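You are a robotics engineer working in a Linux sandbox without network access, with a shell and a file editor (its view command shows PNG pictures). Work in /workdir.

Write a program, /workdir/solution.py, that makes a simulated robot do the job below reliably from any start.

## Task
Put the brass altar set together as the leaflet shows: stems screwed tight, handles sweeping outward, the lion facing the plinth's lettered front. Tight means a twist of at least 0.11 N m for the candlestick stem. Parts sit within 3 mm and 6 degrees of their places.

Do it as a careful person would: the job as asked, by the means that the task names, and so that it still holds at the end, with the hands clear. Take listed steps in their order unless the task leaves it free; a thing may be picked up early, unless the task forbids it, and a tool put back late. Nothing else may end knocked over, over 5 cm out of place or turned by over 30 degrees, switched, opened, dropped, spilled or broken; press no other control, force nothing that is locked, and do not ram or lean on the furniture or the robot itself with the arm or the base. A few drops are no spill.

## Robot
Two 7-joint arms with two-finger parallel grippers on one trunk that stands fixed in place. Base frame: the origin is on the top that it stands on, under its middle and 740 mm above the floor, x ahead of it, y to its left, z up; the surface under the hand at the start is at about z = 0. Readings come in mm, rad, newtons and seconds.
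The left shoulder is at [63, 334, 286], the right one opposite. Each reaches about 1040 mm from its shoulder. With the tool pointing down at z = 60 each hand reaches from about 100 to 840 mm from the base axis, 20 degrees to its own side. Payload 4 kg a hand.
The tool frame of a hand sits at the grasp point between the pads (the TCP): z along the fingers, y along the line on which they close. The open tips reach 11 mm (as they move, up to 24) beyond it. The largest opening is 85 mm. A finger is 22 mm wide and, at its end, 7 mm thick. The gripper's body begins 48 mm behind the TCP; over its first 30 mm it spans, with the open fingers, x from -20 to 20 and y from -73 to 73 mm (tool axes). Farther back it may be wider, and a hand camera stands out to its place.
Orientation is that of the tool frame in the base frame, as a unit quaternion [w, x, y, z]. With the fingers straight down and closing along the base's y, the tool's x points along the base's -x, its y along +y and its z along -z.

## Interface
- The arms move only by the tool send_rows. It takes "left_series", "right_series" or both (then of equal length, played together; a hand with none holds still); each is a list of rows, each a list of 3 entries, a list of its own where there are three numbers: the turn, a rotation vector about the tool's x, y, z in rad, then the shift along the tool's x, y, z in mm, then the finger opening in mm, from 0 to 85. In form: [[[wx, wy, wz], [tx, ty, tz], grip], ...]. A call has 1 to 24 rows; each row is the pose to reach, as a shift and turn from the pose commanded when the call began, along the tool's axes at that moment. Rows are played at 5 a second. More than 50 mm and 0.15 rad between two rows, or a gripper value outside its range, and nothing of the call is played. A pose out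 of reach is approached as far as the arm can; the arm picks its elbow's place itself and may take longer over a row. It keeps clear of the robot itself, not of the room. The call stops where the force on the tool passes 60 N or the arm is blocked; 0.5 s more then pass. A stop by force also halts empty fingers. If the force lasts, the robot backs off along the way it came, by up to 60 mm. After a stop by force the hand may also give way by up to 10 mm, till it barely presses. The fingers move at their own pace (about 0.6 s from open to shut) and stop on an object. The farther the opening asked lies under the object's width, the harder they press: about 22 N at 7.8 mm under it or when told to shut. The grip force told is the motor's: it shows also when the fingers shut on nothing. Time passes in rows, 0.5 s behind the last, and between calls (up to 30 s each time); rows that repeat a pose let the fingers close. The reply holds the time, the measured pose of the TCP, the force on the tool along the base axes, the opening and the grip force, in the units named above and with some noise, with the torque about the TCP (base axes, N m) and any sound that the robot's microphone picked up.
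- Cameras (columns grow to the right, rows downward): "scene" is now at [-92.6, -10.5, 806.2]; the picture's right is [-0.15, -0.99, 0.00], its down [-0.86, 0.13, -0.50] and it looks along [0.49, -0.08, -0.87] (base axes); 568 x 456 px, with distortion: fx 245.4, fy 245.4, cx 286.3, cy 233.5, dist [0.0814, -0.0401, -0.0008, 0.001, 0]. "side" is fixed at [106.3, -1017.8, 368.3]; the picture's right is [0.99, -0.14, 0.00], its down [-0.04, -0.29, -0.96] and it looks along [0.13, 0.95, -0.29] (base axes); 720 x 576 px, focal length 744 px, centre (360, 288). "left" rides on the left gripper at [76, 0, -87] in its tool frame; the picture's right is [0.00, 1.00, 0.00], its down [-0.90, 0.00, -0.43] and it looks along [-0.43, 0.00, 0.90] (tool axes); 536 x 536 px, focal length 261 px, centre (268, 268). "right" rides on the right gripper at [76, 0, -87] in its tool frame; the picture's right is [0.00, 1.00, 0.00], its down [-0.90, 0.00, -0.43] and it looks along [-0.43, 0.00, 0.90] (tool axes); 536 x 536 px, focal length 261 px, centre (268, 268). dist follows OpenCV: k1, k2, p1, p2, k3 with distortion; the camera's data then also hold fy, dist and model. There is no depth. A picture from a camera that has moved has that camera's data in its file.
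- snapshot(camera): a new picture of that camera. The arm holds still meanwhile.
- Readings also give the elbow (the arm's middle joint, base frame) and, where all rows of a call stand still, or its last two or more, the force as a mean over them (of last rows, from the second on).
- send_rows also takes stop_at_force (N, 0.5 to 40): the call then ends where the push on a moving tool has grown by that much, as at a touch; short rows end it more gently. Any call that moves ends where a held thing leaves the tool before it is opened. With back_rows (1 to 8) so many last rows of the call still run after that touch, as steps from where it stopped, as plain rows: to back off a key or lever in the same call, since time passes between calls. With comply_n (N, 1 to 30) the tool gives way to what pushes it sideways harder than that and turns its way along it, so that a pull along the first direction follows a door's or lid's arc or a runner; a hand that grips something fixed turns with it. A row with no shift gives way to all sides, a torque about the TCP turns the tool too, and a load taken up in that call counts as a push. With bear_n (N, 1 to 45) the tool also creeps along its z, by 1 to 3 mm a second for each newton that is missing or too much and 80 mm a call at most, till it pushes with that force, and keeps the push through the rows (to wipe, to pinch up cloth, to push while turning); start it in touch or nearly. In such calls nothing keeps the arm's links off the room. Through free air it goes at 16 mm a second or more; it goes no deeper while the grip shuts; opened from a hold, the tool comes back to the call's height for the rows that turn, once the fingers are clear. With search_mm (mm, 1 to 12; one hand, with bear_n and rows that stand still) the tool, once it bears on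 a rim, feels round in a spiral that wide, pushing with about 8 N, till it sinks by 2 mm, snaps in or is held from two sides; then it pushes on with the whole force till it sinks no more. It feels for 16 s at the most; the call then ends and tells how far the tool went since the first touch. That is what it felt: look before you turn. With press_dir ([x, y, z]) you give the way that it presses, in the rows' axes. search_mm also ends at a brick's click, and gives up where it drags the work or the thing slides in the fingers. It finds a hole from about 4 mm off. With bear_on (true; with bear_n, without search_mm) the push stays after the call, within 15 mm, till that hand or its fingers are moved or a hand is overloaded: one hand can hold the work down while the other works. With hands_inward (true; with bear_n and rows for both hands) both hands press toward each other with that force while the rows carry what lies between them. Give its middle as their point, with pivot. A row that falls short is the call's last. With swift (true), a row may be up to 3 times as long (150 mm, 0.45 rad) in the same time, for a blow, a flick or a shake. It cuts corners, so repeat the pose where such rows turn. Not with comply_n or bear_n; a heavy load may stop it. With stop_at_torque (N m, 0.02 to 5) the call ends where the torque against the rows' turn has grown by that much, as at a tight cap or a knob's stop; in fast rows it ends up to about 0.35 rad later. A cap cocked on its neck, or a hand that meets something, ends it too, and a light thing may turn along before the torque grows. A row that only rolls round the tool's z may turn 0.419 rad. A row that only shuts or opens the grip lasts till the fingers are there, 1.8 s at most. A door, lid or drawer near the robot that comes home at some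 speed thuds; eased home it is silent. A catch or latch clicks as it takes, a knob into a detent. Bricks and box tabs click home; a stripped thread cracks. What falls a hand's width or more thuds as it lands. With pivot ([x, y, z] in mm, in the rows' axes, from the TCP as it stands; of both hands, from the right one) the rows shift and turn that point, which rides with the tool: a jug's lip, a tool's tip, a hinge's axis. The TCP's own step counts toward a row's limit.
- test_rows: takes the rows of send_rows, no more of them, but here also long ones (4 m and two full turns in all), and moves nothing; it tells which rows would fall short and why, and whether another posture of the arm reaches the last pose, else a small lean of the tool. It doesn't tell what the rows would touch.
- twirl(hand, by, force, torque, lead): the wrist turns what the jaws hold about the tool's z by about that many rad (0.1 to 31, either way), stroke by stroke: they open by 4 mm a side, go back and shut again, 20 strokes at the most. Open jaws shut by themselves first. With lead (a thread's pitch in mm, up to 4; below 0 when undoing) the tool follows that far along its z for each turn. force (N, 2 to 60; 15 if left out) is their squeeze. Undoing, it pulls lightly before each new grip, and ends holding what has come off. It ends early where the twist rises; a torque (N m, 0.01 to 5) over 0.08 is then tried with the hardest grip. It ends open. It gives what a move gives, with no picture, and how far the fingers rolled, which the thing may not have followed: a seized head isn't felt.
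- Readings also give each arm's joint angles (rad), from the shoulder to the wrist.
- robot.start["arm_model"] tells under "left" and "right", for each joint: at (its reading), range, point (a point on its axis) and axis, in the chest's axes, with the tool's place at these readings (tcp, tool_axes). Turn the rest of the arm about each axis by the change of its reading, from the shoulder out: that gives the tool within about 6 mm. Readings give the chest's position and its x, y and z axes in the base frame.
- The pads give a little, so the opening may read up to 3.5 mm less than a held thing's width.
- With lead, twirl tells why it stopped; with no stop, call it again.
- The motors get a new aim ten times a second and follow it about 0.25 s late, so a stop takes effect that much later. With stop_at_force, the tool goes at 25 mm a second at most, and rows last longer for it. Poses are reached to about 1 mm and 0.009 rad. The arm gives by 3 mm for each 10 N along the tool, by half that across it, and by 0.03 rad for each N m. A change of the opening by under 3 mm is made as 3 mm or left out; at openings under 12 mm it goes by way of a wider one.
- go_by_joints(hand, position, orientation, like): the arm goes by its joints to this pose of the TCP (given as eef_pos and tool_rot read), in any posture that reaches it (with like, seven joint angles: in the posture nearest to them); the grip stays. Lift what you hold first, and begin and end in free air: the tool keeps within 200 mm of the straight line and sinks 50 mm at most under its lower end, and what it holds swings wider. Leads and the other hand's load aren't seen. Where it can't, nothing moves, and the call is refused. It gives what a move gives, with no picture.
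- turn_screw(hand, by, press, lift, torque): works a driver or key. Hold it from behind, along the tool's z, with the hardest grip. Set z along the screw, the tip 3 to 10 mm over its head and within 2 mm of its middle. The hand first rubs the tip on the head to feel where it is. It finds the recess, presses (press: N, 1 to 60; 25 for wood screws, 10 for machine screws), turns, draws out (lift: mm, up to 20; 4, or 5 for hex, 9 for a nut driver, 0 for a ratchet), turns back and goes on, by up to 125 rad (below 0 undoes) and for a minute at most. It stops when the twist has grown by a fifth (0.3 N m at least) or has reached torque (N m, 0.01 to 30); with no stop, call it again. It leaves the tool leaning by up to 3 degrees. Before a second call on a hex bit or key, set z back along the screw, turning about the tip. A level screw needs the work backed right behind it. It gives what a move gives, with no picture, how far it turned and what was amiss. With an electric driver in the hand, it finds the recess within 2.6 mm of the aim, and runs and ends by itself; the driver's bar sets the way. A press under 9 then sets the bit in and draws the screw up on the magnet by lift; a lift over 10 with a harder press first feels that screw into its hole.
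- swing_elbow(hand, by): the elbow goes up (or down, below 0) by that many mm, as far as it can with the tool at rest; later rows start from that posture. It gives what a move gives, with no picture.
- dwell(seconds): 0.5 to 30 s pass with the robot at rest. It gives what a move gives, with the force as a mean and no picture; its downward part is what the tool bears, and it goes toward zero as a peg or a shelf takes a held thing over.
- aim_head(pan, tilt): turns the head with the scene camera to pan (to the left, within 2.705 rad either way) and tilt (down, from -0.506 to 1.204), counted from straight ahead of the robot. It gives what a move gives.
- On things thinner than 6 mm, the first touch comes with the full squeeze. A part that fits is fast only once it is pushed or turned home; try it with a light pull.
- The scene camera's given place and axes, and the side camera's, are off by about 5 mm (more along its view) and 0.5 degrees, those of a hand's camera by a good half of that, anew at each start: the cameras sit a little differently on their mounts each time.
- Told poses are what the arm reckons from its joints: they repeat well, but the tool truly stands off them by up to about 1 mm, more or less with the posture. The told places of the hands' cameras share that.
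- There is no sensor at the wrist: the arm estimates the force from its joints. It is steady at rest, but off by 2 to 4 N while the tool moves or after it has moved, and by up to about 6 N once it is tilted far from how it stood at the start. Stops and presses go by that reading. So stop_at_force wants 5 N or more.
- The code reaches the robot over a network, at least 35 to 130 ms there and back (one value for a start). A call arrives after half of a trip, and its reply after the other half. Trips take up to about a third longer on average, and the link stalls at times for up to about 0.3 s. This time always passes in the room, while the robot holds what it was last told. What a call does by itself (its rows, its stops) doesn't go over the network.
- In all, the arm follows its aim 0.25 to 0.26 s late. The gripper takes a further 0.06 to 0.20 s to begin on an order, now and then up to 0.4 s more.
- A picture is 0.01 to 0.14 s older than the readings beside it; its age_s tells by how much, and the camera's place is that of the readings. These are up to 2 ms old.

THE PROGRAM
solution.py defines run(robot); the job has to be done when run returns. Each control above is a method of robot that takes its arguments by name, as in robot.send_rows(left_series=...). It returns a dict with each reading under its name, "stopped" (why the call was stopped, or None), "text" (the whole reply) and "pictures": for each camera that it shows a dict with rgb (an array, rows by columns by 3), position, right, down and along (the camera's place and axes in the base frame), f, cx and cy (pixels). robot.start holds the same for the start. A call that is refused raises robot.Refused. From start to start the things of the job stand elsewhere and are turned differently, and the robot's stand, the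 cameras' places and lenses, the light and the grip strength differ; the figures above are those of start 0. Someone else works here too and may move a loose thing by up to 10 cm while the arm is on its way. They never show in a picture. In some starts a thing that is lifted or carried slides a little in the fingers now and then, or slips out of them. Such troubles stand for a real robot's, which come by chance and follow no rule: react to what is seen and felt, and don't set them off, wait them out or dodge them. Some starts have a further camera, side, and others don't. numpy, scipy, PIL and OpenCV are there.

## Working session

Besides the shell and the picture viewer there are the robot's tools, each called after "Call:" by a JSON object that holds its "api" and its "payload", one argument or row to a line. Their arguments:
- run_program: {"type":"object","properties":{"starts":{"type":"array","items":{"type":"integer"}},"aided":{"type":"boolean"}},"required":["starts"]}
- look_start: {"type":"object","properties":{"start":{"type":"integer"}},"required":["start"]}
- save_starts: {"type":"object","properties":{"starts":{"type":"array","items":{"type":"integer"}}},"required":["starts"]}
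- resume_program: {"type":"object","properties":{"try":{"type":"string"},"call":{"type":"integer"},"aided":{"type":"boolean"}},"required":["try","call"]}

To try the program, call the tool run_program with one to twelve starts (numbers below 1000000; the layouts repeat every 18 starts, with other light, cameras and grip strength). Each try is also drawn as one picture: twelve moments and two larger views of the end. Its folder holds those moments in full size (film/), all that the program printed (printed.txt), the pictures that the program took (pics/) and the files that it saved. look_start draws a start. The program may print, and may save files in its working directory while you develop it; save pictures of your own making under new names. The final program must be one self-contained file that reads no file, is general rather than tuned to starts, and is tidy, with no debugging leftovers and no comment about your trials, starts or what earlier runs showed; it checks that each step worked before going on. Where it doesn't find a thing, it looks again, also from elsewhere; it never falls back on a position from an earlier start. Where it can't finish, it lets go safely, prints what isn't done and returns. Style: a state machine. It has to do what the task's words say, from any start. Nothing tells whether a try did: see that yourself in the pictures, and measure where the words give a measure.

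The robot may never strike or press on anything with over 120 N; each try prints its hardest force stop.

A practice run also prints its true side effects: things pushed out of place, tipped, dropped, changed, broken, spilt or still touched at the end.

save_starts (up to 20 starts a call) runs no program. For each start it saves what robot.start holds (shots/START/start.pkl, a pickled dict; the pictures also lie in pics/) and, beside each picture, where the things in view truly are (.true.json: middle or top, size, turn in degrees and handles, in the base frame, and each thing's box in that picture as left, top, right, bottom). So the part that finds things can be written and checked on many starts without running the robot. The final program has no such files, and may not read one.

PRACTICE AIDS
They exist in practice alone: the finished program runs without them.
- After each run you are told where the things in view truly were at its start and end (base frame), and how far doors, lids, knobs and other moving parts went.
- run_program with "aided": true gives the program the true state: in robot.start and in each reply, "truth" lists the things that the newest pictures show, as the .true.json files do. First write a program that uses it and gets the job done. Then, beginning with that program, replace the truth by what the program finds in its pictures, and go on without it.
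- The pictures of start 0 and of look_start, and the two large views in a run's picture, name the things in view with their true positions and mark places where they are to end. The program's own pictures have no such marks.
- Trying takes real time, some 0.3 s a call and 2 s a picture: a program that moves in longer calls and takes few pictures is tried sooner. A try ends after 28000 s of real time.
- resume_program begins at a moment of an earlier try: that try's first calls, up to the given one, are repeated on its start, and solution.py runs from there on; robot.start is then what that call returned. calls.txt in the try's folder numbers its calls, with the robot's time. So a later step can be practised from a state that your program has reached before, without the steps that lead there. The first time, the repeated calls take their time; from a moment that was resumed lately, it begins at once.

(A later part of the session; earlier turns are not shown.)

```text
truly, at the end (base frame, mm): altar plinth middle [310.0, -50.0, 31.0], turned -90.0 degrees; brass urn middle [310.0, -50.0, 65.0], turned -89.0 degrees; urn handle middle [310.0, 6.0, 117.0], turned 91.0 degrees; urn handle middle [311.0, -106.0, 117.0], turned -89.0 degrees; lion lid middle [310.0, -51.0, 140.0], turned -94.0 degrees; drip pan middle [309.0, -161.0, 135.0], turned -105.0 degrees; candle socket middle [311.0, 60.0, 147.0], turned -145.0 degrees; drip pan middle [310.0, 60.0, 135.0], turned 69.0 degrees; candle socket middle [309.0, -160.0, 147.0], turned 33.0 degrees; candlestick stem middle [310.0, 60.0, 97.0], turned 177.0 degrees; candlestick stem middle [309.0, -160.0, 97.0], turned -2.0 degrees; teal banded bamboo tube middle [285.0, -829.0, 9.0], turned -90.0 degrees
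truly, parts that move: red gift box lid turns from 90 (shut) to 0 (open) degrees: -0 at the start, -0 to -0 on the way, -0 at the end; red gift box right lid wing turns from 90 (shut) to 0 (open) degrees: 0 at the start, 0 to 0 on the way, 0 at the end; red gift box lid flap turns from 90 (shut) to 0 (open) degrees: -0 at the start, -0 to -0 on the way, -0 at the end; red gift box back wall turns from 90 (shut) to 0 (open) degrees: -0 at the start, -0 to -0 on the way, -0 at the end; red gift box right back ear turns from 90 (shut) to 0 (open) degrees: 0 at the start, 0 to 0 on the way, 0 at the end; red gift box left lid wing turns from 90 (shut) to 0 (open) degrees: 0 at the start, 0 to 0 on the way, 0 at the end; red gift box left back ear turns from 90 (shut) to 0 (open) degrees: 0 at the start, 0 to 0 on the way, 0 at the end
[981] approach: the pan is not where it was
[1247] the altar set is together
[1247] real time 1504 cpu 191 calls 550

start 76: the program ran to its end; ended at 1074 s after 484 calls; force stops 0; side effects: none; picture: runs/035_start76/film.png
truly, at the start (base frame, mm): altar plinth middle [349.0, -58.0, 31.0], turned -96.0 degrees; brass urn middle [185.0, -140.0, 51.0], turned -180.0 degrees; urn handle middle [260.0, -339.0, 45.0], turned -110.0 degrees; urn handle middle [238.0, -400.0, 45.0], turned -110.0 degrees; lion lid middle [296.0, -512.0, 32.0], turned 37.0 degrees; drip pan middle [390.0, 183.0, 7.0], turned -68.0 degrees; candle socket middle [482.0, 61.0, 16.0], turned 22.0 degrees; drip pan middle [135.0, 22.0, 7.0], turned 81.0 degrees; candle socket middle [327.0, 216.0, 16.0], turned 178.0 degrees; candlestick stem middle [203.0, 124.0, 14.0], turned 55.0 degrees; candlestick stem middle [355.0, -316.0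, 45.0], turned -58.0 degrees; gift box leaflet middle [551.0, -430.0, 133.0], turned 90.0 degrees; red gift box right lid wing middle [595.0, 44.0, 2.0], turned to 0.0 degrees (shut 90.0, open 0.0); red gift box lid flap middle [530.0, -50.0, 2.0], turned to -0.0 degrees (shut 90.0, open 0.0); red gift box lid middle [597.0, -50.0, 2.0], turned to -0.0 degrees (shut 90.0, open 0.0); handle stand middle [249.0, -370.0, 10.0], turned -110.0 degrees
truly, at the end (base frame, mm): altar plinth middle [349.0, -58.0, 31.0], turned -96.0 degrees; brass urn middle [349.0, -59.0, 65.0], turned -96.0 degrees; urn handle middle [355.0, -3.0, 117.0], turned 84.0 degrees; urn handle middle [343.0, -115.0, 117.0], turned -96.0 degrees; lion lid middle [349.0, -59.0, 140.0], turned -96.0 degrees; drip pan middle [361.0, 51.0, 135.0], turned -106.0 degrees; candle socket middle [360.0, 51.0, 147.0], turned 47.0 degrees; drip pan middle [337.0, -168.0, 135.0], turned 91.0 degrees; candle socket middle [338.0, -168.0, 147.0], turned 106.0 degrees; candlestick stem middle [361.0, 51.0, 97.0], turned 62.0 degrees; candlestick stem middle [338.0, -168.0, 97.0], turned 61.0 degrees
truly, parts that move: red gift box right lid wing turns from 90 (shut) to 0 (open) degrees: 0 at the start, 0 to 0 on the way, 0 at the end; red gift box lid flap turns from 90 (shut) to 0 (open) degrees: -0 at the start, -0 to -0 on the way, -0 at the end; red gift box lid turns from 90 (shut) to 0 (open) degrees: -0 at the start, -0 to -0 on the way, -0 at the end; red gift box right back ear turns from 90 (shut) to 0 (open) degrees: 0 at the start, 0 to 0 on the way, 0 at the end; red gift box back wall turns from 90 (shut) to 0 (open) degrees: -0 at the start, -0 to -0 on the way, -0 at the end; red gift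 box left lid wing turns from 90 (shut) to 0 (open) degrees: 0 at the start, 0 to 0 on the way, 0 at the end; red gift box left back ear turns from 90 (shut) to 0 (open) degrees: 0 at the start, 0 to 0 on the way, 0 at the end
[786] approach: it found no way there; nothing moved
[1074] the altar set is together
[1074] real time 1247 cpu 157 calls 484

start 77: the program ran to its end; ended at 1930 s after 921 calls; force stops 0; side effects: none; picture: runs/035_start77/film.png
truly, at the start (base frame, mm): altar plinth middle [368.0, -60.0, 31.0], turned -90.0 degrees; brass urn middle [370.0, -311.0, 51.0], turned -70.0 degrees; urn handle middle [226.0, -347.0, 45.0], turned -90.0 degrees; urn handle middle [226.0, -412.0, 45.0], turned -90.0 degrees; lion lid middle [135.0, -60.0, 32.0], turned 94.0 degrees; drip pan middle [318.0, 151.0, 7.0], turned 16.0 degrees; candle socket middle [266.0, -7.0, 16.0], turned 108.0 degrees; drip pan middle [168.0, 19.0, 7.0], turned -160.0 degrees; candle socket middle [140.0, 276.0, 16.0], turned -62.0 degrees; candlestick stem middle [353.0, 228.0, 14.0], turned -176.0 degrees; candlestick stem middle [363.0, -427.0, 45.0], turned -104.0 degrees; gift box leaflet middle [551.0, -430.0, 133.0], turned 90.0 degrees; handle stand middle [226.0, -380.0, 10.0], turned -90.0 degrees; red gift box right lid wing middle [595.0, 44.0, 2.0], turned to 0.0 degrees (shut 90.0, open 0.0); red gift box lid flap middle [530.0, -50.0, 2.0], turned to -0.0 degrees (shut 90.0, open 0.0); red gift box lid middle [597.0, -50.0, 2.0], turned to -0.0 degrees (shut 90.0, open 0.0)
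truly, at the end (base frame, mm): altar plinth middle [368.0, -60.0, 31.0], turned -90.0 degrees; brass urn middle [368.0, -60.0, 65.0], turned -91.0 degrees; urn handle middle [368.0, -4.0, 117.0], turned 87.0 degrees; urn handle middle [367.0, -116.0, 117.0], turned -91.0 degrees; lion lid middle [368.0, -60.0, 140.0], turned -86.0 degrees; drip pan middle [369.0, 50.0, 135.0], turned 15.0 degrees; candle socket middle [369.0, 50.0, 147.0], turned -158.0 degrees; drip pan middle [367.0, -170.0, 135.0], turned -175.0 degrees; candle socket middle [367.0, -170.0, 147.0], turned 132.0 degrees; candlestick stem middle [369.0, 50.0, 97.0], turned 174.0 degrees; candlestick stem middle [367.0, -170.0, 97.0], turned -20.0 degrees
truly, parts that move: red gift box right lid wing turns from 90 (shut) to 0 (open) degrees: 0 at the start, 0 to 0 on the way, 0 at the end; red gift box lid flap turns from 90 (shut) to 0 (open) degrees: -0 at the start, -0 to -0 on the way, -0 at the end; red gift box lid turns from 90 (shut) to 0 (open) degrees: -0 at the start, -0 to -0 on the way, -0 at the end; red gift box right back ear turns from 90 (shut) to 0 (open) degrees: 0 at the start, 0 to 0 on the way, 0 at the end; red gift box left lid wing turns from 90 (shut) to 0 (open) degrees: 0 at the start, 0 to 0 on the way, 0 at the end; red gift box back wall turns from 90 (shut) to 0 (open) degrees: -0 at the start, -0 to -0 on the way, -0 at the end; red gift box left back ear turns from 90 (shut) to 0 (open) degrees: 0 at the start, 0 to 0 on the way, 0 at the end; red gift box right side turns from 90 (shut) to 0 (open) degrees: -0 at the start, -0 to -0 on the way, -0 at the end
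[185] (urn slid 4)
[291] carry: the left hand was stopped: stopped in row 9 (left hand): the held thing left the tool; the commanded pose is now the measured one
[291] (handle at [ 266. -183.   64.] bottom 28, grasped at t=282)
[415] (handle slid 2)
[464] approach: the handle is not where it was
[518] carry: the left hand was stopped: stopped in row 6 (left hand): the held thing left the tool; the commanded pose is now the measured one
[518] (handle at [272. -84.  73.] bottom 37, grasped at t=508)
[557] approach: the handle is not where it was
[628] grasp: the right hand was stopped: stopped in row 6 (right hand): the held thing left the tool; the commanded pose is now the measured one
[628] (handle at [273. -87.  31.] bottom 24, grasped at t=626)
[762] carry: the left hand was stopped: stopped in row 4 (left hand): the held thing left the tool; the commanded pose is now the measured one
[762] (handle at [ 194. -179.   77.] bottom 70, grasped at t=758)
[1216] carry: the right hand was stopped: stopped in row 8 (right hand): the held thing left the tool; the commanded pose is now the measured one
[1216] (stem at [282. 290.  59.] bottom 32, grasped at t=1211)
[1930] the altar set is together
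[1930] real time 2025 cpu 278 calls 921
```

```bash
cd /workdir && wc -l src/*.py && cat src/e_motion.py
```

```text
    95 src/a_head.py
    73 src/b_mesh.py
   123 src/c_models.py
   597 src/d_vision.py
   334 src/e_motion.py
   284 src/f_plan.py
   549 src/g_assembly.py
  2055 total

# ---------------------------------------------------------------- obstacles and arms

FLIGHT_HEIGHT, CARRY_HEIGHT, CARRY_MARGIN, ROW_TURN = 335.0, 28.0, 20.0, 0.13
POLE = np.array([-5.0, 0.0])


class Setback(Exception):
    """A step didn't go as it should; the part is looked for and taken again."""


def column(x, y, radius, bottom, top):
    a, z = np.meshgrid(np.arange(0, 2 * np.pi, 16 / radius), np.arange(bottom, top, 16))
    return np.c_[x + radius * np.cos(a.ravel()), y + radius * np.sin(a.ravel()), z.ravel()]


class Gripper:
    """The hand at one opening, with what it holds, for measuring gaps to clouds of points."""

    def __init__(self, opening, load=None):
        boxes = hand_boxes(opening)
        if load is not None:
            boxes.append((load.local @ pose(load.shape.middle), (load.shape.high - load.shape.low) / 2))
        self.frames = np.array([T for T, _ in boxes])
        self.halves = np.array([half for _, half in boxes])
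        signs = np.array(list(itertools.product((-1, 1), repeat=3)))
        self.corners = np.vstack([place(T, signs * half) for T, half in boxes])
        self.low, self.high = self.corners.min(0), self.corners.max(0)

    def gap(self, tool, cloud, limit=40.0):
        """The smallest gap to the points, up to limit."""
        local = place(inverse(tool), cloud)
        local = local[((local > self.low - limit) & (local < self.high + limit)).all(1)]
        if not len(local):
            return limit
        inside = (local[None] - self.frames[:, None, :3, 3]) @ self.frames[:, :3, :3]
        return min(limit, norm(np.maximum(np.abs(inside) - self.halves[:, None], 0)).min())

    def clearance(self, tool, cloud):
        """The smallest gap to the points or the table."""
        return min(self.gap(tool, cloud), self.lowest(tool))

    def lowest(self, tool, skip=0):
        """The height of the lowest corner, leaving out so many of the first boxes."""
        return (self.corners[8 * skip:] @ tool[2, :3]).min() + tool[2, 3]


class Arm:
    """One arm: its readings, its reach, and the calls that move it. It is the base of the thing that it holds."""

    bases = ()

    def __init__(self, robot, name):
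        self.robot, self.name = robot, name
        model, chest = robot.start["arm_model"][name], np.array(robot.start["chest position"])
        joints = np.array(model["point"])
        self.shoulder = chest + [*joints[0, :2], joints[1, 2]]
        self.upper, self.fore, self.wrist = norm(np.diff([*joints[[1, 3, 5]], model["tcp"]], axis=0))
        self.signs = np.resize([np.sign(np.dot(model["axis"][6], model["tool_axes"][2])), 1], 7)
        self.side = np.sign(self.shoulder[1])
        self.read(robot.start)
        self.aim, self.opening = self.T, 85.0
        self.mount, self.offsets, self.parked = np.eye(4), [], False

    def read(self, reply):
        def value(key):
            return np.array(reply[f"{self.name}_{key}"], float)

        self.T = pose(value("eef_pos"), Rotation.from_quat(np.roll(value("tool_rot"), -1)).as_matrix())
        self.joints, self.elbow, self.force, self.torque = map(value, ("joint angles", "elbow", "force", "torque"))
        self.width, self.squeeze = float(value("gripper_width")), float(value("grip_force"))
        self.stopped = reply["stopped"]
        self.short = any("out of reach" in key for key in reply)

    def look(self):
        """A picture from the hand's camera. Its pose also gives the tool's more finely than the readings do."""
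        picture = self.robot.snapshot(camera=self.name)["pictures"][self.name]
        self.offsets.append(picture["position"] - (self.T @ CAMERA)[:3, 3])
        picture = dict(picture, position=picture["position"] - np.median(self.offsets, axis=0))
        self.T = camera_pose(picture) @ inverse(CAMERA)
        return View(picture, self.mount, hand_screens(self.T, self.width))

    def rows(self, poses, opening):
        rows, turn = [], np.zeros(3)
        for step in inverse(self.aim) @ np.array(poses):
            short = turn_of(step)
            turn = min(short, short - 2 * np.pi * unit(short), key=lambda vector: norm(vector - turn))
            rows.append([turn.tolist(), step[:3, 3].tolist(), float(opening)])
        return {f"{self.name}_series": rows}

    def play(self, poses, opening=None, **options):
        """Send one call of rows; tells whether it ran to its end."""
        self.opening = self.opening if opening is None else opening
        self.parked = False
        reply = self.robot.send_rows(**self.rows(poses, self.opening), **options)
        self.read(reply)
        yielded = "now the measured one" in reply["text"] or self.short or self.stopped
        self.aim = self.T if yielded or distance(self.T, poses[-1]) > 6 else poses[-1]
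        return not (self.stopped or self.short)

    def follow(self, path, step=32.0, **options):
        """Go through poses in even rows; tells whether the last was reached without a stop."""
        poses = subdivide([self.aim, *path], step, ROW_TURN)
        return all(self.play(poses[i:i + 22], **options) for i in range(0, len(poses), 22))

    def move(self, path, **options):
        if not self.follow(path, **options):
            raise Setback(f"the {self.name} hand was stopped: {self.stopped or 'out of reach'}")

    def rise(self):
        if self.aim[2, 3] < FLIGHT_HEIGHT - 1:
            self.follow([raised(self.aim, FLIGHT_HEIGHT)])

    def set_fingers(self, opening):
        self.play([self.aim] * 5, float(np.clip(opening, 0, 85)))

    def twirl(self, by, torque, lead):
        """Turn what the fingers hold along a thread; gives how far they rolled."""
        reply = self.robot.twirl(hand=self.name, by=by, force=8, torque=torque, lead=lead)
        self.read(reply)
        self.aim, self.opening = self.T, self.width
        return reply["fingers rolled"]

    def can_follow(self, path):
        """Ask the controller whether it would get through these poses."""
        poses = [path[i] for i in np.unique(np.linspace(0, len(path) - 1, 24).round().astype(int))]
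        try:
            return "fall short" not in self.robot.test_rows(**self.rows(poses, self.opening))["text"]
        except self.robot.Refused:
            return False

    def take_first(self, paths, step=32.0):
        """Follow the first of the paths that the controller accepts; tells whether the arm got to its end."""
        path = next(filter(self.can_follow, itertools.islice(paths, 8)), None)
        if path is None:
            return False
        poses = subdivide([self.aim, *path], step, ROW_TURN)
        for i in range(0, len(poses), 9):
            if not self.play(poses[i:i + 9]):
                if self.stopped:
                    raise Setback(f"the {self.name} hand was stopped: {self.stopped}")
                return False
            self.lift_elbow()
        return True

    def lift_elbow(self):
        """As the tool turns, the controller lets the elbow sink toward the leaflets; bring it up again."""
        sag = self.shoulder[2] + self.upper * np.cos(self.angles(self.T)[0][1]) - self.elbow[2]
        if sag > 50:
            with contextlib.suppress(self.robot.Refused):
                self.read(self.robot.swing_elbow(hand=self.name, by=sag))

    def posture(self, position, way):
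        """With the elbow up: the first six joint angles, the wrist's span, and the tool's axes with the last at 0."""
        wrist = position - self.wrist * way
        span = norm(wrist - self.shoulder)
        out = (wrist - self.shoulder) / span
        bearing = np.arctan2(out[1], out[0])
        corners = np.arccos(np.clip([(self.upper ** 2 + span ** 2 - self.fore ** 2) / (2 * self.upper * span),
                                     (span ** 2 - self.upper ** 2 - self.fore ** 2) / (2 * self.upper * self.fore)], -1, 1))
        lift, elbow = np.arccos(out[2]) - corners[0], corners[1]
        forearm = about_z(bearing) @ about_y(lift + elbow)
        x, y, z = way @ forearm
        twist, bend = np.arctan2(y, x), np.arccos(np.clip(z, -1, 1))
        axes = forearm @ about_z(twist) @ about_y(bend) * [-1, -1, 1]
        return np.array([-bearing, lift, 0, elbow, twist, bend]), span, axes

    def before(self, y, roll):
        """A pose high up before the robot, as near to y as is easy, with the tool down and the wrist at a roll."""
        position = np.array([340, self.side * np.clip(self.side * y, -150, 600), FLIGHT_HEIGHT])
        return pose(position, self.posture(position, -UP)[2]) @ spin(z=np.clip(roll, -2.8, 2.8))

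    def angles(self, tool):
        """The joint angles of that posture, as a left arm counts them, and the wrist's span from the shoulder."""
        angles, span, axes = self.posture(tool[:3, 3], tool[:3, 2])
        return np.append(angles, yaw_of(axes.T @ tool[:3, :3])), span

    def strain(self, tool):
        """A cost for nearing the arm's limits, or the head's pole with its links; infinite beyond them."""
        (*_, twist, bend, roll), span = self.angles(tool)
        wrist, pole = (tool[:3, 3] - self.wrist * tool[:3, 2] - self.shoulder)[:2], POLE - self.shoulder[:2]
        room = norm(pole - wrist * np.clip(pole @ wrist / (wrist @ wrist), 0, 1))
        if not (250 < span < self.upper + self.fore - 6 and bend < 1.98 and abs(twist) < 2.4 and abs(roll) < 2.9 and room > 85):
            return np.inf
        excess = np.array([(285 - span) / 40, (span - 680) / 50, (0.4 - bend) / 0.3, (bend - 1.8) / 0.2,
                           (abs(roll) - 2.3) / 0.5, (125 - room) / 25])
        return (np.maximum(excess, 0) ** 2).sum() + 0.02 * roll ** 2 + 0.3 * (span / 700) ** 2

    def arc(self, start, end, bow=0.0):
        """Poses from start to end that lead the wrist round the shoulder and keep its roll within range."""
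        def polar(T):
            x, y, _ = T[:3, 3] - self.wrist * T[:3, 2] - self.shoulder
            return np.array([np.hypot(x, y), np.arctan2(y, x), T[2, 3], self.angles(T)[0][6]])

        a, b = polar(start), polar(end)
        tilt = swing(start[:3, 2], end[:3, 2])
        count = int(max(distance(start, end) / 35, abs(b[3] - a[3]) / 0.2, abs(b[1] - a[1]) / 0.12, norm(tilt) / 0.12)) + 1
        poses = []
        for t in np.arange(1, count) / count:
            radius, bearing, height, roll = a + t * (b - a) - [bow * np.sin(np.pi * t), 0, 0, 0]
            way = Rotation.from_rotvec(t * tilt).apply(start[:3, 2])
            position = self.shoulder + [radius * np.cos(bearing), radius * np.sin(bearing), 0] + self.wrist * way
            position[2] = height
            poses.append(pose(position, self.posture(position, way)[2]) @ spin(z=roll))
        return poses + [end]

    def fly(self, goal):
        """Go by the joints to a pose high above the table, ending with the elbow up; tells whether it got there."""
        self.rise()
        quaternion = np.roll(Rotation.from_matrix(goal[:3, :3]).as_quat(), 1)
        self.read(self.robot.go_by_joints(hand=self.name, position=goal[:3, 3].tolist(), orientation=quaternion.tolist(),
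                                          like=(self.signs * self.angles(goal)[0]).tolist()))
        arrived = distance(self.T, goal) < 6 and not self.stopped
        self.aim, self.parked = goal if arrived else self.T, False
        return arrived


def subdivide(path, step, turn):
    """The poses of a path after its first, with more put in so that no step is too long."""
    poses = []
    for A, B in zip(path, path[1:]):
        rotation = turn_of(inverse(A) @ B)
        count = int(max(distance(A, B) / step, norm(rotation) / turn)) + 1
        poses += [pose(A[:3, 3] + t * (B - A)[:3, 3], (A @ pose(turn=t * rotation))[:3, :3])
                  for t in np.arange(1, count + 1) / count]
    return poses


def raised(T, height, way=UP):
    """A pose brought up to a height along a direction."""
    return pose(way * max(0.0, height - T[2, 3]) / max(way[2], 0.5)) @ T


def ascents(T, height, gripper, cloud):
    """Free straight paths from a pose up to a height; the later ones right the tool as it rises."""
    least = min(8.0, gripper.clearance(T, cloud) - 0.5)
    for share, way in itertools.product((0, 0.5, 1), (unit(UP - T[:3, 2]), UP, -T[:3, 2])):
        righted = pose(turn=share * swing(T[:3, 2], -UP)) @ T
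        path = subdivide([T, pose(raised(T, height, way)[:3, 3], righted[:3, :3])], 20, 0.1)
        if all(gripper.clearance(step, cloud) >= least for step in path):
            yield path


def routes(arm, start, end, gripper, cloud, margins):
    """Free paths from start to end: up, round the shoulder and down, else by way of a high pose before the robot.

    Those that keep the first of the margins come first, and of them the lowest.
    """
    def gap(T):
        return gripper.clearance(T, cloud)

    def within_reach(path):
        return all(np.isfinite(arm.strain(T)) for T in path)

    @functools.cache
    def top(index, height):
        return next(filter(within_reach, ascents((start, end)[index], height, gripper, cloud)), [None])[-1]

    def bridges(pairs, margin):
        for A, B in pairs:
            if A is not None and B is not None:
                ends = [(T, gap(T) - 0.5) for T in (A, B)]
                for bow in (0, 90, -90)[:1 if distance(A, B) < 120 else 3]:
                    over = arm.arc(A, B, bow)
                    wanted = (min(margin, *(least + 0.2 * distance(T, stop) for stop, least in ends)) for T in over)
                    if within_reach(over) and all(gap(T) >= least for T, least in zip(over, wanted)):
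                        yield [A, *over]

    floor = min(start[2, 3], end[2, 3])
    heights = (floor, *np.arange(floor // 50 * 50 + 50, 420, 50))
    rolls = [arm.angles(T)[0][6] for T in (start, end)]
    hubs = [arm.before((start[1, 3] + end[1, 3]) / 2, roll) for roll in (np.mean(rolls), *rolls)]
    for margin in margins:
        for path in bridges(((top(0, height), top(1, height)) for height in heights), margin):
            yield [*path, end]
        for hub in hubs:
            first = next(bridges(((top(0, height), hub) for height in heights), margin), None)
            second = next(bridges(((hub, top(1, height)) for height in heights), margin), None)
            if first and second:
                yield [*first, *second[1:], end]


def low_routes(arm, start, end, gripper, cloud):
    """Free paths on which a load keeps level and low, round things rather than over them, in case it slips.

    The lanes beside the straight line are searched, for the load turning the short way round and then the long way.
    """
    def allowed(T):
        return min(CARRY_MARGIN, *(least + 0.25 * norm((T - stop)[:2, 3]) for stop, least in ends))

    def cleared(T):
        T, wanted = lifted(T, CARRY_HEIGHT - gripper.lowest(T)), allowed(T)
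        while T[2, 3] < FLIGHT_HEIGHT and (lack := wanted - gripper.gap(T, cloud, wanted)) > 0:
            T = lifted(T, lack + 5)
        return T if T[2, 3] < FLIGHT_HEIGHT and np.isfinite(arm.strain(T)) else None

    def extended(cost, path, T):
        return cost + distance(path[-1], T) * max(gripper.lowest(path[-1]), gripper.lowest(T)) ** 2, [*path, T]

    ends = [(T, gripper.gap(T, cloud) - 0.5) for T in (start, end)]
    way, tilt = (end - start)[:3, 3], swing(start[:3, :3] @ end[2, :3], UP)
    aside, short = 30 * unit(np.cross(UP, way)), yaw_of(end @ inverse(pose(turn=tilt) @ start))
    for yaw in (short, short - 2 * np.pi * np.sign(short)):
        count = int(max(norm(way) / 25, abs(yaw) / 0.2, norm(tilt) / 0.15)) + 2
        lanes = {0: (0.0, [start])}
        for i in range(1, count + 1):
            t, width, before, lanes = i / count, min(6, 2 * i, 2 * (count - i)), lanes, {}
            turn = (spin(z=t * yaw) @ pose(turn=t * tilt) @ start)[:3, :3]
            for lane in range(-width, width + 1):
                feeders = [before[other] for other in before if abs(other - lane) <= 2]
                T = None if not feeders else end if i == count else cleared(pose(start[:3, 3] + t * way + lane * aside, turn))
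                if T is not None:
                    lanes[lane] = min((extended(*feeder, T) for feeder in feeders), key=lambda entry: entry[0])
        for (_, poses), extra in itertools.product(lanes.values(), (0, 12, 25)):
            heights = [max(T[2, 3] for T in poses[max(i - 1, 0):i + 2]) + extra for i in range(len(poses))]
            path = [start, *map(raised, poses, heights), end]
            if all(gripper.gap(T, cloud) > 0.6 * allowed(T) for T in subdivide(path, 12, 0.1)):
                yield path[1:]


def viewpoints(arm, spot, reach, cloud):
    """Three poses, if there are such, from which the hand's camera sees a spot from sides as different as can be."""
    def spread(choice):
        sights = unit(np.array([(T @ CAMERA)[:3, 3] for T in choice]) - spot)
        return norm(sights - np.roll(sights, 1, 0)).prod()

    hand = Gripper(arm.width)
    for back in reach + np.array([0, 50, 100]):
        poses = [pose(spot, (0, 0, bearing)) @ TOOL_DOWN @ spin(y=-pitch) @ shift(z=-back)
                 for bearing in np.arange(12) * np.pi / 6 for pitch in (0, 0.45)]
        poses = [T for T in poses if arm.strain(T) < 1.2 and hand.gap(T, cloud) > 22]
        if len(poses) >= 6:
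            return sorted(max(itertools.combinations(poses, 3), key=spread), key=lambda T: arm.angles(T)[0][6])
    return []
```

```bash
cd /workdir && cat src/f_plan.py
```

```text
# ---------------------------------------------------------------- seats, grasps and the choice among them

SPARES = (14.0, 7.0)        # how much wider than a part the fingers open, in the open and in a tight spot
STAND_OFFS = (90, 35, 0)    # how far back from a grasp the hand looks at the part
HOVERS = (32, 12)           # how far over a seat's entry the hand looks at it
SHORTFALL = 1.8             # how far over its place it lets go of a loose fit
RETREAT = 40                # how far it draws back from a part that it has let go
SHOVE = 50                  # how far it pushes a part that it can't get its fingers round
ALL_ROUND, ACROSS = np.arange(12) * np.pi / 6, (-np.pi / 2, np.pi / 2)

# Where a part can be held: a frame between the pads, the width there, how far the tips may pass it, the bearings of
# the hand about its z (at 0 the fingers close along its y), the least and most pitch from over its z, and a cost.
HOLDS = {
    "urn": [(shift(z=100.5), 52, 17, ALL_ROUND, (0, 2.4), 0),
            *((leg @ shift(z=10.4), 14, 8, ALL_ROUND, (1.3, 3.2), 3) for leg in LEGS)],
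    "handle": [(shift(2, 0, 34), 12, 27, (0, np.pi), (0, 1.6), 0),
               (pose((-0.95, 0, 29.3), (0, 0.18, 0)), 15, 6, ACROSS, (0.5, 1.1), 0),
               *((pose((x, 0, z), (0, slant, 0)), width, 4, ACROSS, (0.5, 2.7), cost) for x, z, slant, width, cost in (
                   (-1.5, 21, 0, 16.5, 1), (-1.1, 8, -0.17, 16.5, 1.3), (5.2, 41.7, 0.56, 20, 1.5),
                   (17, 52.7, 1.17, 16.2, 2.5), (0, -7, 0, 8, 3), (7.4, 24.8, 1.77, 73.5, 3)))],
    "lid": [(shift(0, -1.5, 52), 18.7, 24, ACROSS, (0, 2.4), 0), (shift(z=7.6), 53, 8, ALL_ROUND, (0, 2.4), 2)],
    "stem": [(shift(z=75), 21.8, 11, (0,), (0, 0), 0), (shift(z=37), 27, 9, (0,), (0, 2.7), 0)],
    "pan": [(shift(z=8.5), 54, 6.5, (0,), (0, 1.3), 0), (shift(z=6), 54, 6, (0,), (0, 3.2), 1)],
    "socket": [(shift(z=25), 26.8, 12, (0,), (0, 3.2), 0), (shift(z=15), 22.6, 6, (0,), (1.5, 3.2), 1)],
}

# Shallower ways to hold it: how far the tips pass the frame, how far it lies off the pads' middle, and a cost.
BITES = [(3, 0, 0.8), (5, 6.5, 1.2), (5, -6.5, 1.2), (3, 7.5, 2), (3, -7.5, 2), (2.4, 8.4, 2.3), (2.4, -8.4, 2.3)]

# The tilts (degrees) at which a part is set down for a better grasp, best first; from the middling ones it rights itself.
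STAGES = {"urn": (0, 70, 90, 114), "handle": (), "lid": (0, 25), "stem": (0,), "pan": (0, 50, 65, 78), "socket": (0, 86)}


class Seat:
    """A place for a part: at an offset from the thing in another seat, or on the table if there is none.

    The part enters it from above, depth mm before it is home. If it is free, the part may face any way.
    """

    def __init__(self, kind, under=None, offset=np.eye(4), depth=0.0, free=False, cost=0.0):
        self.kind, self.under, self.offset, self.depth, self.cost = kind, under, offset, depth, cost
        self.turns = TURNS if free else TURNS[:1]
        self.threaded = kind == "stem" and under is not None
        self.part, self.tried, self.tight = None, False, False

    @property
    def T(self):
        return self.offset if self.under is None else self.under.part.T @ self.offset

    def holds(self, part):
        """Whether a part sits in it, within what the task allows."""
        off = inverse(self.T) @ part.T
        angle = lean_of(off) if self.kind in ROUND else norm(turn_of(off))
        return norm(part.middle - place(self.T, part.shape.middle)) < 2.5 and angle < 0.08


def altar_seats(plinth):
    """The seats of the parts, in the leaflet's order."""
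    urn = Seat("urn", plinth, shift(z=PLINTH_TOP - PIN_LENGTH), PIN_LENGTH)
    handles = [Seat("handle", urn, spin(z=turn) @ shift(LUG_X, 0, LUG_TOP), TENON_LENGTH) for turn in (0, np.pi)]
    lid = Seat("lid", urn, shift(z=URN_TOP - PLUG_LENGTH), PLUG_LENGTH)
    stems = [Seat("stem", plinth, shift(x, 0, FOOT_TOP), STUD_LENGTH, True) for x in (-FOOT_X, FOOT_X)]
    pans = [Seat("pan", stem, shift(z=STEM_SHOULDER), PEG_LENGTH, True) for stem in stems]
    sockets = [Seat("socket", pan, shift(z=PAN_FLOOR), PEG_LENGTH - PAN_FLOOR, True) for pan in pans]
    return [urn, *handles, lid, *stems, *pans, *sockets]


def slot_seats(stand, parts):
    """The seats that the stand offers to a handle: its empty slots, facing any of four ways."""
    holder = Seat("stand")
    holder.part = stand
    return [Seat("handle", holder, inverse(stand.T) @ slot @ turn, TENON_LENGTH)
            for slot in empty_slots(stand.T, parts) for turn in QUARTERS]


class Grasp:
    """A pose of the tool in a part's frame, the point of the part between the pads, its width there, and the opening."""

    def __init__(self, T, point, width, opening, cost):
        self.T, self.point, self.width, self.opening, self.cost = T, point, width, opening, cost
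        self.shut, self.open = gripper(width), gripper(opening)
        self.coaxial = T[2, 2] < -0.999 and norm(T[:2, 3]) < 0.1


@functools.cache
def gripper(opening):
    return Gripper(opening)


@functools.cache
def grasps(kind):
    """The grasps of a part in which only the pads touch it, cheapest first: from deep ones to those with a pad's corner."""
    cloud, found = SHAPES[kind].cloud, []
    for frame, width, depth, bearings, (least, most), cost in HOLDS[kind]:
        pitches = [pitch for pitch in np.arange(-12, 13) * 0.26 if least <= abs(pitch) <= most]
        bites = [(depth, 0, 0), (0.6 * depth, 0, 0.3), *BITES]
        for bearing, pitch, (past, aside, surcharge) in itertools.product(bearings, pitches, bites):
            T = frame @ spin(z=bearing) @ TOOL_DOWN @ spin(y=pitch) @ shift(aside, 0, past - tip_reach(width))
            if gripper(width + 1.5).gap(T, cloud, 1) > 0.2:
                found += [Grasp(T, frame[:3, 3], width, min(width + spare, 85.0), cost + surcharge + 1.2 * rank)
                          for rank, spare in enumerate(SPARES) if gripper(width + spare).gap(T, cloud, 4) > 2.8]
    return sorted(found, key=lambda grasp: grasp.cost)


def cheapest(options, surcharge, best=(np.inf, None)):
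    """The cost and the result of the cheapest option. Each is a pair of a cost and an item; surcharge gives the
    rest of an item's cost and its result, and is only asked for items that can still beat the best so far."""
    for cost, item in sorted(options, key=lambda option: option[0]):
        if cost >= best[0]:
            break
        more, result = surcharge(item)
        if cost + more < best[0]:
            best = (cost + more, result)
    return best


def effort(arm, tool):
    lean = np.pi - lean_of(tool)
    return np.inf if lean > 1.15 else arm.strain(tool) + 1.5 * lean ** 2


def tightness(arm, grasp, tool, cloud, stand_off, swivel=False):
    """A cost for how near the hand comes to things, open on its own line and shut on the vertical."""
    checks = [(grasp.open, tool @ shift(z=-share * stand_off)) for share in (0, 0.25, 0.55, 1)]
    checks += [(grasp.shut, lifted(tool, height)) for height in (0, 25, 55)]
    if min(grasp.shut.lowest(tool), grasp.open.lowest(tool)) < 1.2 or not all(np.isfinite(arm.strain(T)) for _, T in checks):
        return np.inf
    if swivel:
        checks += [(grasp.open, tool @ turn) for turn in TURNS[::2]]
    gap = 14.0
    for hand, T in checks:
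        gap = hand.gap(T, cloud, gap)
        if gap < 2:
            return np.inf
    return ((14 - gap) / 8) ** 2 + (max(0.0, 20 - grasp.open.lowest(tool, 2)) / 15) ** 2 * 0.2


def landings(arm, grasp, grip, seats):
    """The options, with their costs, for bringing a part to one of the seats; grip is the tool's pose on the part."""
    places = [(seat, turn) for seat in seats if grasp.coaxial or not seat.threaded for turn in seat.turns]
    return [(seat.cost + effort(arm, seat.T @ turn @ grip), (seat, turn)) for seat, turn in places]


def best_landing(arm, grasp, grip, options, cloud):
    """The cost of the best of these options, and its seat with the part's turn in it."""
    def surcharge(landing):
        seat, turn = landing
        return tightness(arm, grasp, seat.T @ turn @ grip, cloud, RETREAT, seat.threaded), landing

    return cheapest(options, surcharge)


class Job:
    """One move of a part: the arm, the grasp, the tool's pose on the part, and the seats that it may go to.

    A part that is only pushed along has no seats, but the tool's stroke.
    """

    def __init__(self, arm, part, grasp, grip, seats=(), stroke=None):
        self.arm, self.part, self.grasp, self.grip, self.seats, self.stroke = arm, part, grasp, grip, seats, stroke
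        self.seat, self.turn, self.hold = None, None, grip
        self.tries, self.under_way, self.given_up = 0, False, False
        self.key = (arm.name, part.kind, *np.round(self.pick[:3, 1:3] * 2).ravel())

    @property
    def pick(self):
        return self.part.T @ self.grip

    @property
    def held(self):
        return self.part.base is self.arm

    @property
    def height(self):
        """How far the part is above its place in the seat."""
        return self.part.T[2, 3] - self.seat.T[2, 3]

    @property
    def swung(self):
        """Whether the part has turned in the fingers since its seat was chosen."""
        return lean_of(self.hold @ self.part.local) > 0.15

    def over(self, height):
        """The tool's pose with the held part so high over its seat's entry."""
        return lifted(self.seat.T @ self.turn @ inverse(self.part.local), self.seat.depth + height)

    def choose_seat(self, cloud):
        """Take the best seat for the way that the part now sits in the fingers; tells whether there is one."""
        self.hold = inverse(self.part.local)
        options = landings(self.arm, self.grasp, self.hold, self.seats)
        landing = best_landing(self.arm, self.grasp, self.hold, options, cloud)[1]
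        self.seat, self.turn = landing or (None, None)
        return landing is not None


def best_job(arms, part, seats, cloud_for, setbacks):
    """The cost of the best way to take a part to one of the seats, and that job. Ways that went wrong cost more."""
    def options(tier):
        for arm, grasp in itertools.product(arms, tier):
            grips = [turn @ grasp.T for turn in (TURNS if part.kind in ROUND else TURNS[:1])]
            jobs = [Job(arm, part, grasp, grip, seats) for grip in grips if abs((part.T @ grip)[2, 1]) < 0.3]
            picks = [(effort(arm, job.pick) + 5 * job.pick[2, 1] ** 2 + 1.5 * setbacks[job.key], job) for job in jobs]
            floor = min((cost for cost, _ in picks), default=np.inf)
            if floor + grasp.cost < best[0]:
                lands = landings(arm, grasp, grasp.T, seats)
                floor += min((cost for cost, _ in lands), default=np.inf)
                yield floor + grasp.cost, (floor, arm, grasp, picks, lands)

    def surcharge(option):
        floor, arm, grasp, picks, lands = option
        pick, job = cheapest(picks, lambda job: (tightness(arm, grasp, job.pick, clouds[arm], STAND_OFFS[0]), job))
        land = best_landing(arm, grasp, grasp.T, lands, clouds[arm])[0] if job else np.inf
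        return pick + land - floor, job

    best, clouds = (np.inf, None), {arm: cloud_for(arm, part) for arm in arms}
    for cost, tier in itertools.groupby(grasps(part.kind), key=lambda grasp: grasp.cost):
        if cost < best[0]:
            best = cheapest(options(tier), surcharge, best)
    return best


def best_shove(arm, part, cloud, setbacks):
    """The cost of the best way for an arm to push a part toward more room with shut fingers, and that job."""
    def options():
        for way in (turn[:3, 0] for turn in TURNS):
            gaps = [around.query(own + share * SHOVE * way)[0].min() for share in np.linspace(0, 1, 6)]
            if min(gaps) > min(gaps[0], 5) - 1:
                goal, across = part.middle + SHOVE * way, np.cross(UP, way)
                room = around.query([goal, goal + 60 * UP, goal + 150 * UP])[0].min()
                cost = (max(0.0, 130 - room) / 30) ** 2 + abs(goal[0] - 300) / 100
                for rank, aside in enumerate(np.percentile((own - part.middle) @ across, (50, 15, 85))):
                    for ease, tool in tools:
                        yield cost + ease + min(rank, 1), (pose(aside * across) @ tool, way)

    def surcharge(option):
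        tool, way = option
        back = next(back for back in range(10, 400, 4) if fist.shut.gap(pose(-back * way) @ tool, own, 6) > 5)
        start, stroke = pose(-back * way) @ tool, (SHOVE + 5) * way
        job = Job(arm, part, fist, inverse(part.T) @ start, stroke=stroke)
        cost = tightness(arm, fist, start, everything, STAND_OFFS[0]) + 1.5 * setbacks[job.key]
        if np.isfinite(cost):
            cost += max(tightness(arm, fist, pose(share * stroke) @ start, cloud, RETREAT) for share in (0.3, 0.65, 1))
        return cost, job

    own, around = place(part.T, part.shape.cloud), cKDTree(cloud[cloud[:, 2] > part.bottom + 2])
    fist, everything = Grasp(np.eye(4), part.shape.middle, 0.0, 0.0, 0.0), np.vstack([cloud, own])
    tools = [pose(part.middle, (0, 0, bearing)) @ TOOL_DOWN @ spin(y=lean) @ roll @ shift(z=-tip_reach(0))
             for bearing, lean, roll in itertools.product(ALL_ROUND, (0, 0.45, 0.9), QUARTERS) if lean or roll is QUARTERS[0]]
    tools = [(effort(arm, tool), lifted(tool, part.bottom + 3 - fist.shut.lowest(tool))) for tool in tools]
    return cheapest(options(), surcharge)


def stages(part):
    """The poses in which a part may be set down on the table, best first; if it lies tipped over, last as it is.

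    A handle that lies on its edge is easier to take once it has toppled onto its face.
    """
    x, y, _ = -part.T[2, :3]
    tilt, bearing = np.degrees([lean_of(part.T), np.arctan2(y, x)])
    if tilt < 20:
        return rests(part.kind, STAGES[part.kind] or (55, 0))
    on_edge = part.kind == "handle" and abs(part.T[2, 1]) < 0.5
    toppling = rests(part.kind, (tilt,), (bearing - 45, bearing + 45) if on_edge else ())
    return [*rests(part.kind, STAGES[part.kind], (bearing,)), *toppling, *rests(part.kind, (tilt,), (bearing,))]


def table_seats(part, rest, arms, cloud, count=8):
    """Places on the table for a part in such a pose, where there is room to take it up again from over its top."""
    tilt = lean_of(rest)
    around, upright, seats = cKDTree(cloud), tilt < 0.01, []
    for x, y, turn in itertools.product(range(180, 421, 30), range(-450, 451, 30), TURNS[:1] if upright else TURNS[::2]):
        T = shift(x, y) @ turn @ rest
        middle, way = place(T, part.shape.middle), -(turn @ spin(y=min(tilt / 2, 0.95)))[:3, 2]
        room = around.query([middle, middle - 110 * way, middle - 220 * way])[0] - [part.shape.radius, 50, 50]
        if room.min() > 10:
            ease = min(effort(arm, pose(middle, arm.posture(middle, way)[2])) for arm in arms)
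            cost = 2 * ease + norm(part.middle[:2] - (x, y)) / 500 + (max(0.0, 60 - room.min()) / 40) ** 2
            seats.append(Seat(part.kind, offset=T, free=upright or part.kind in ROUND, cost=cost))
    chosen = []
    for seat in sorted(seats, key=lambda seat: seat.cost):
        if len(chosen) < count and np.isfinite(seat.cost) and all(distance(seat.T, other.T) > 70 for other in chosen):
            chosen.append(seat)
    return chosen
```

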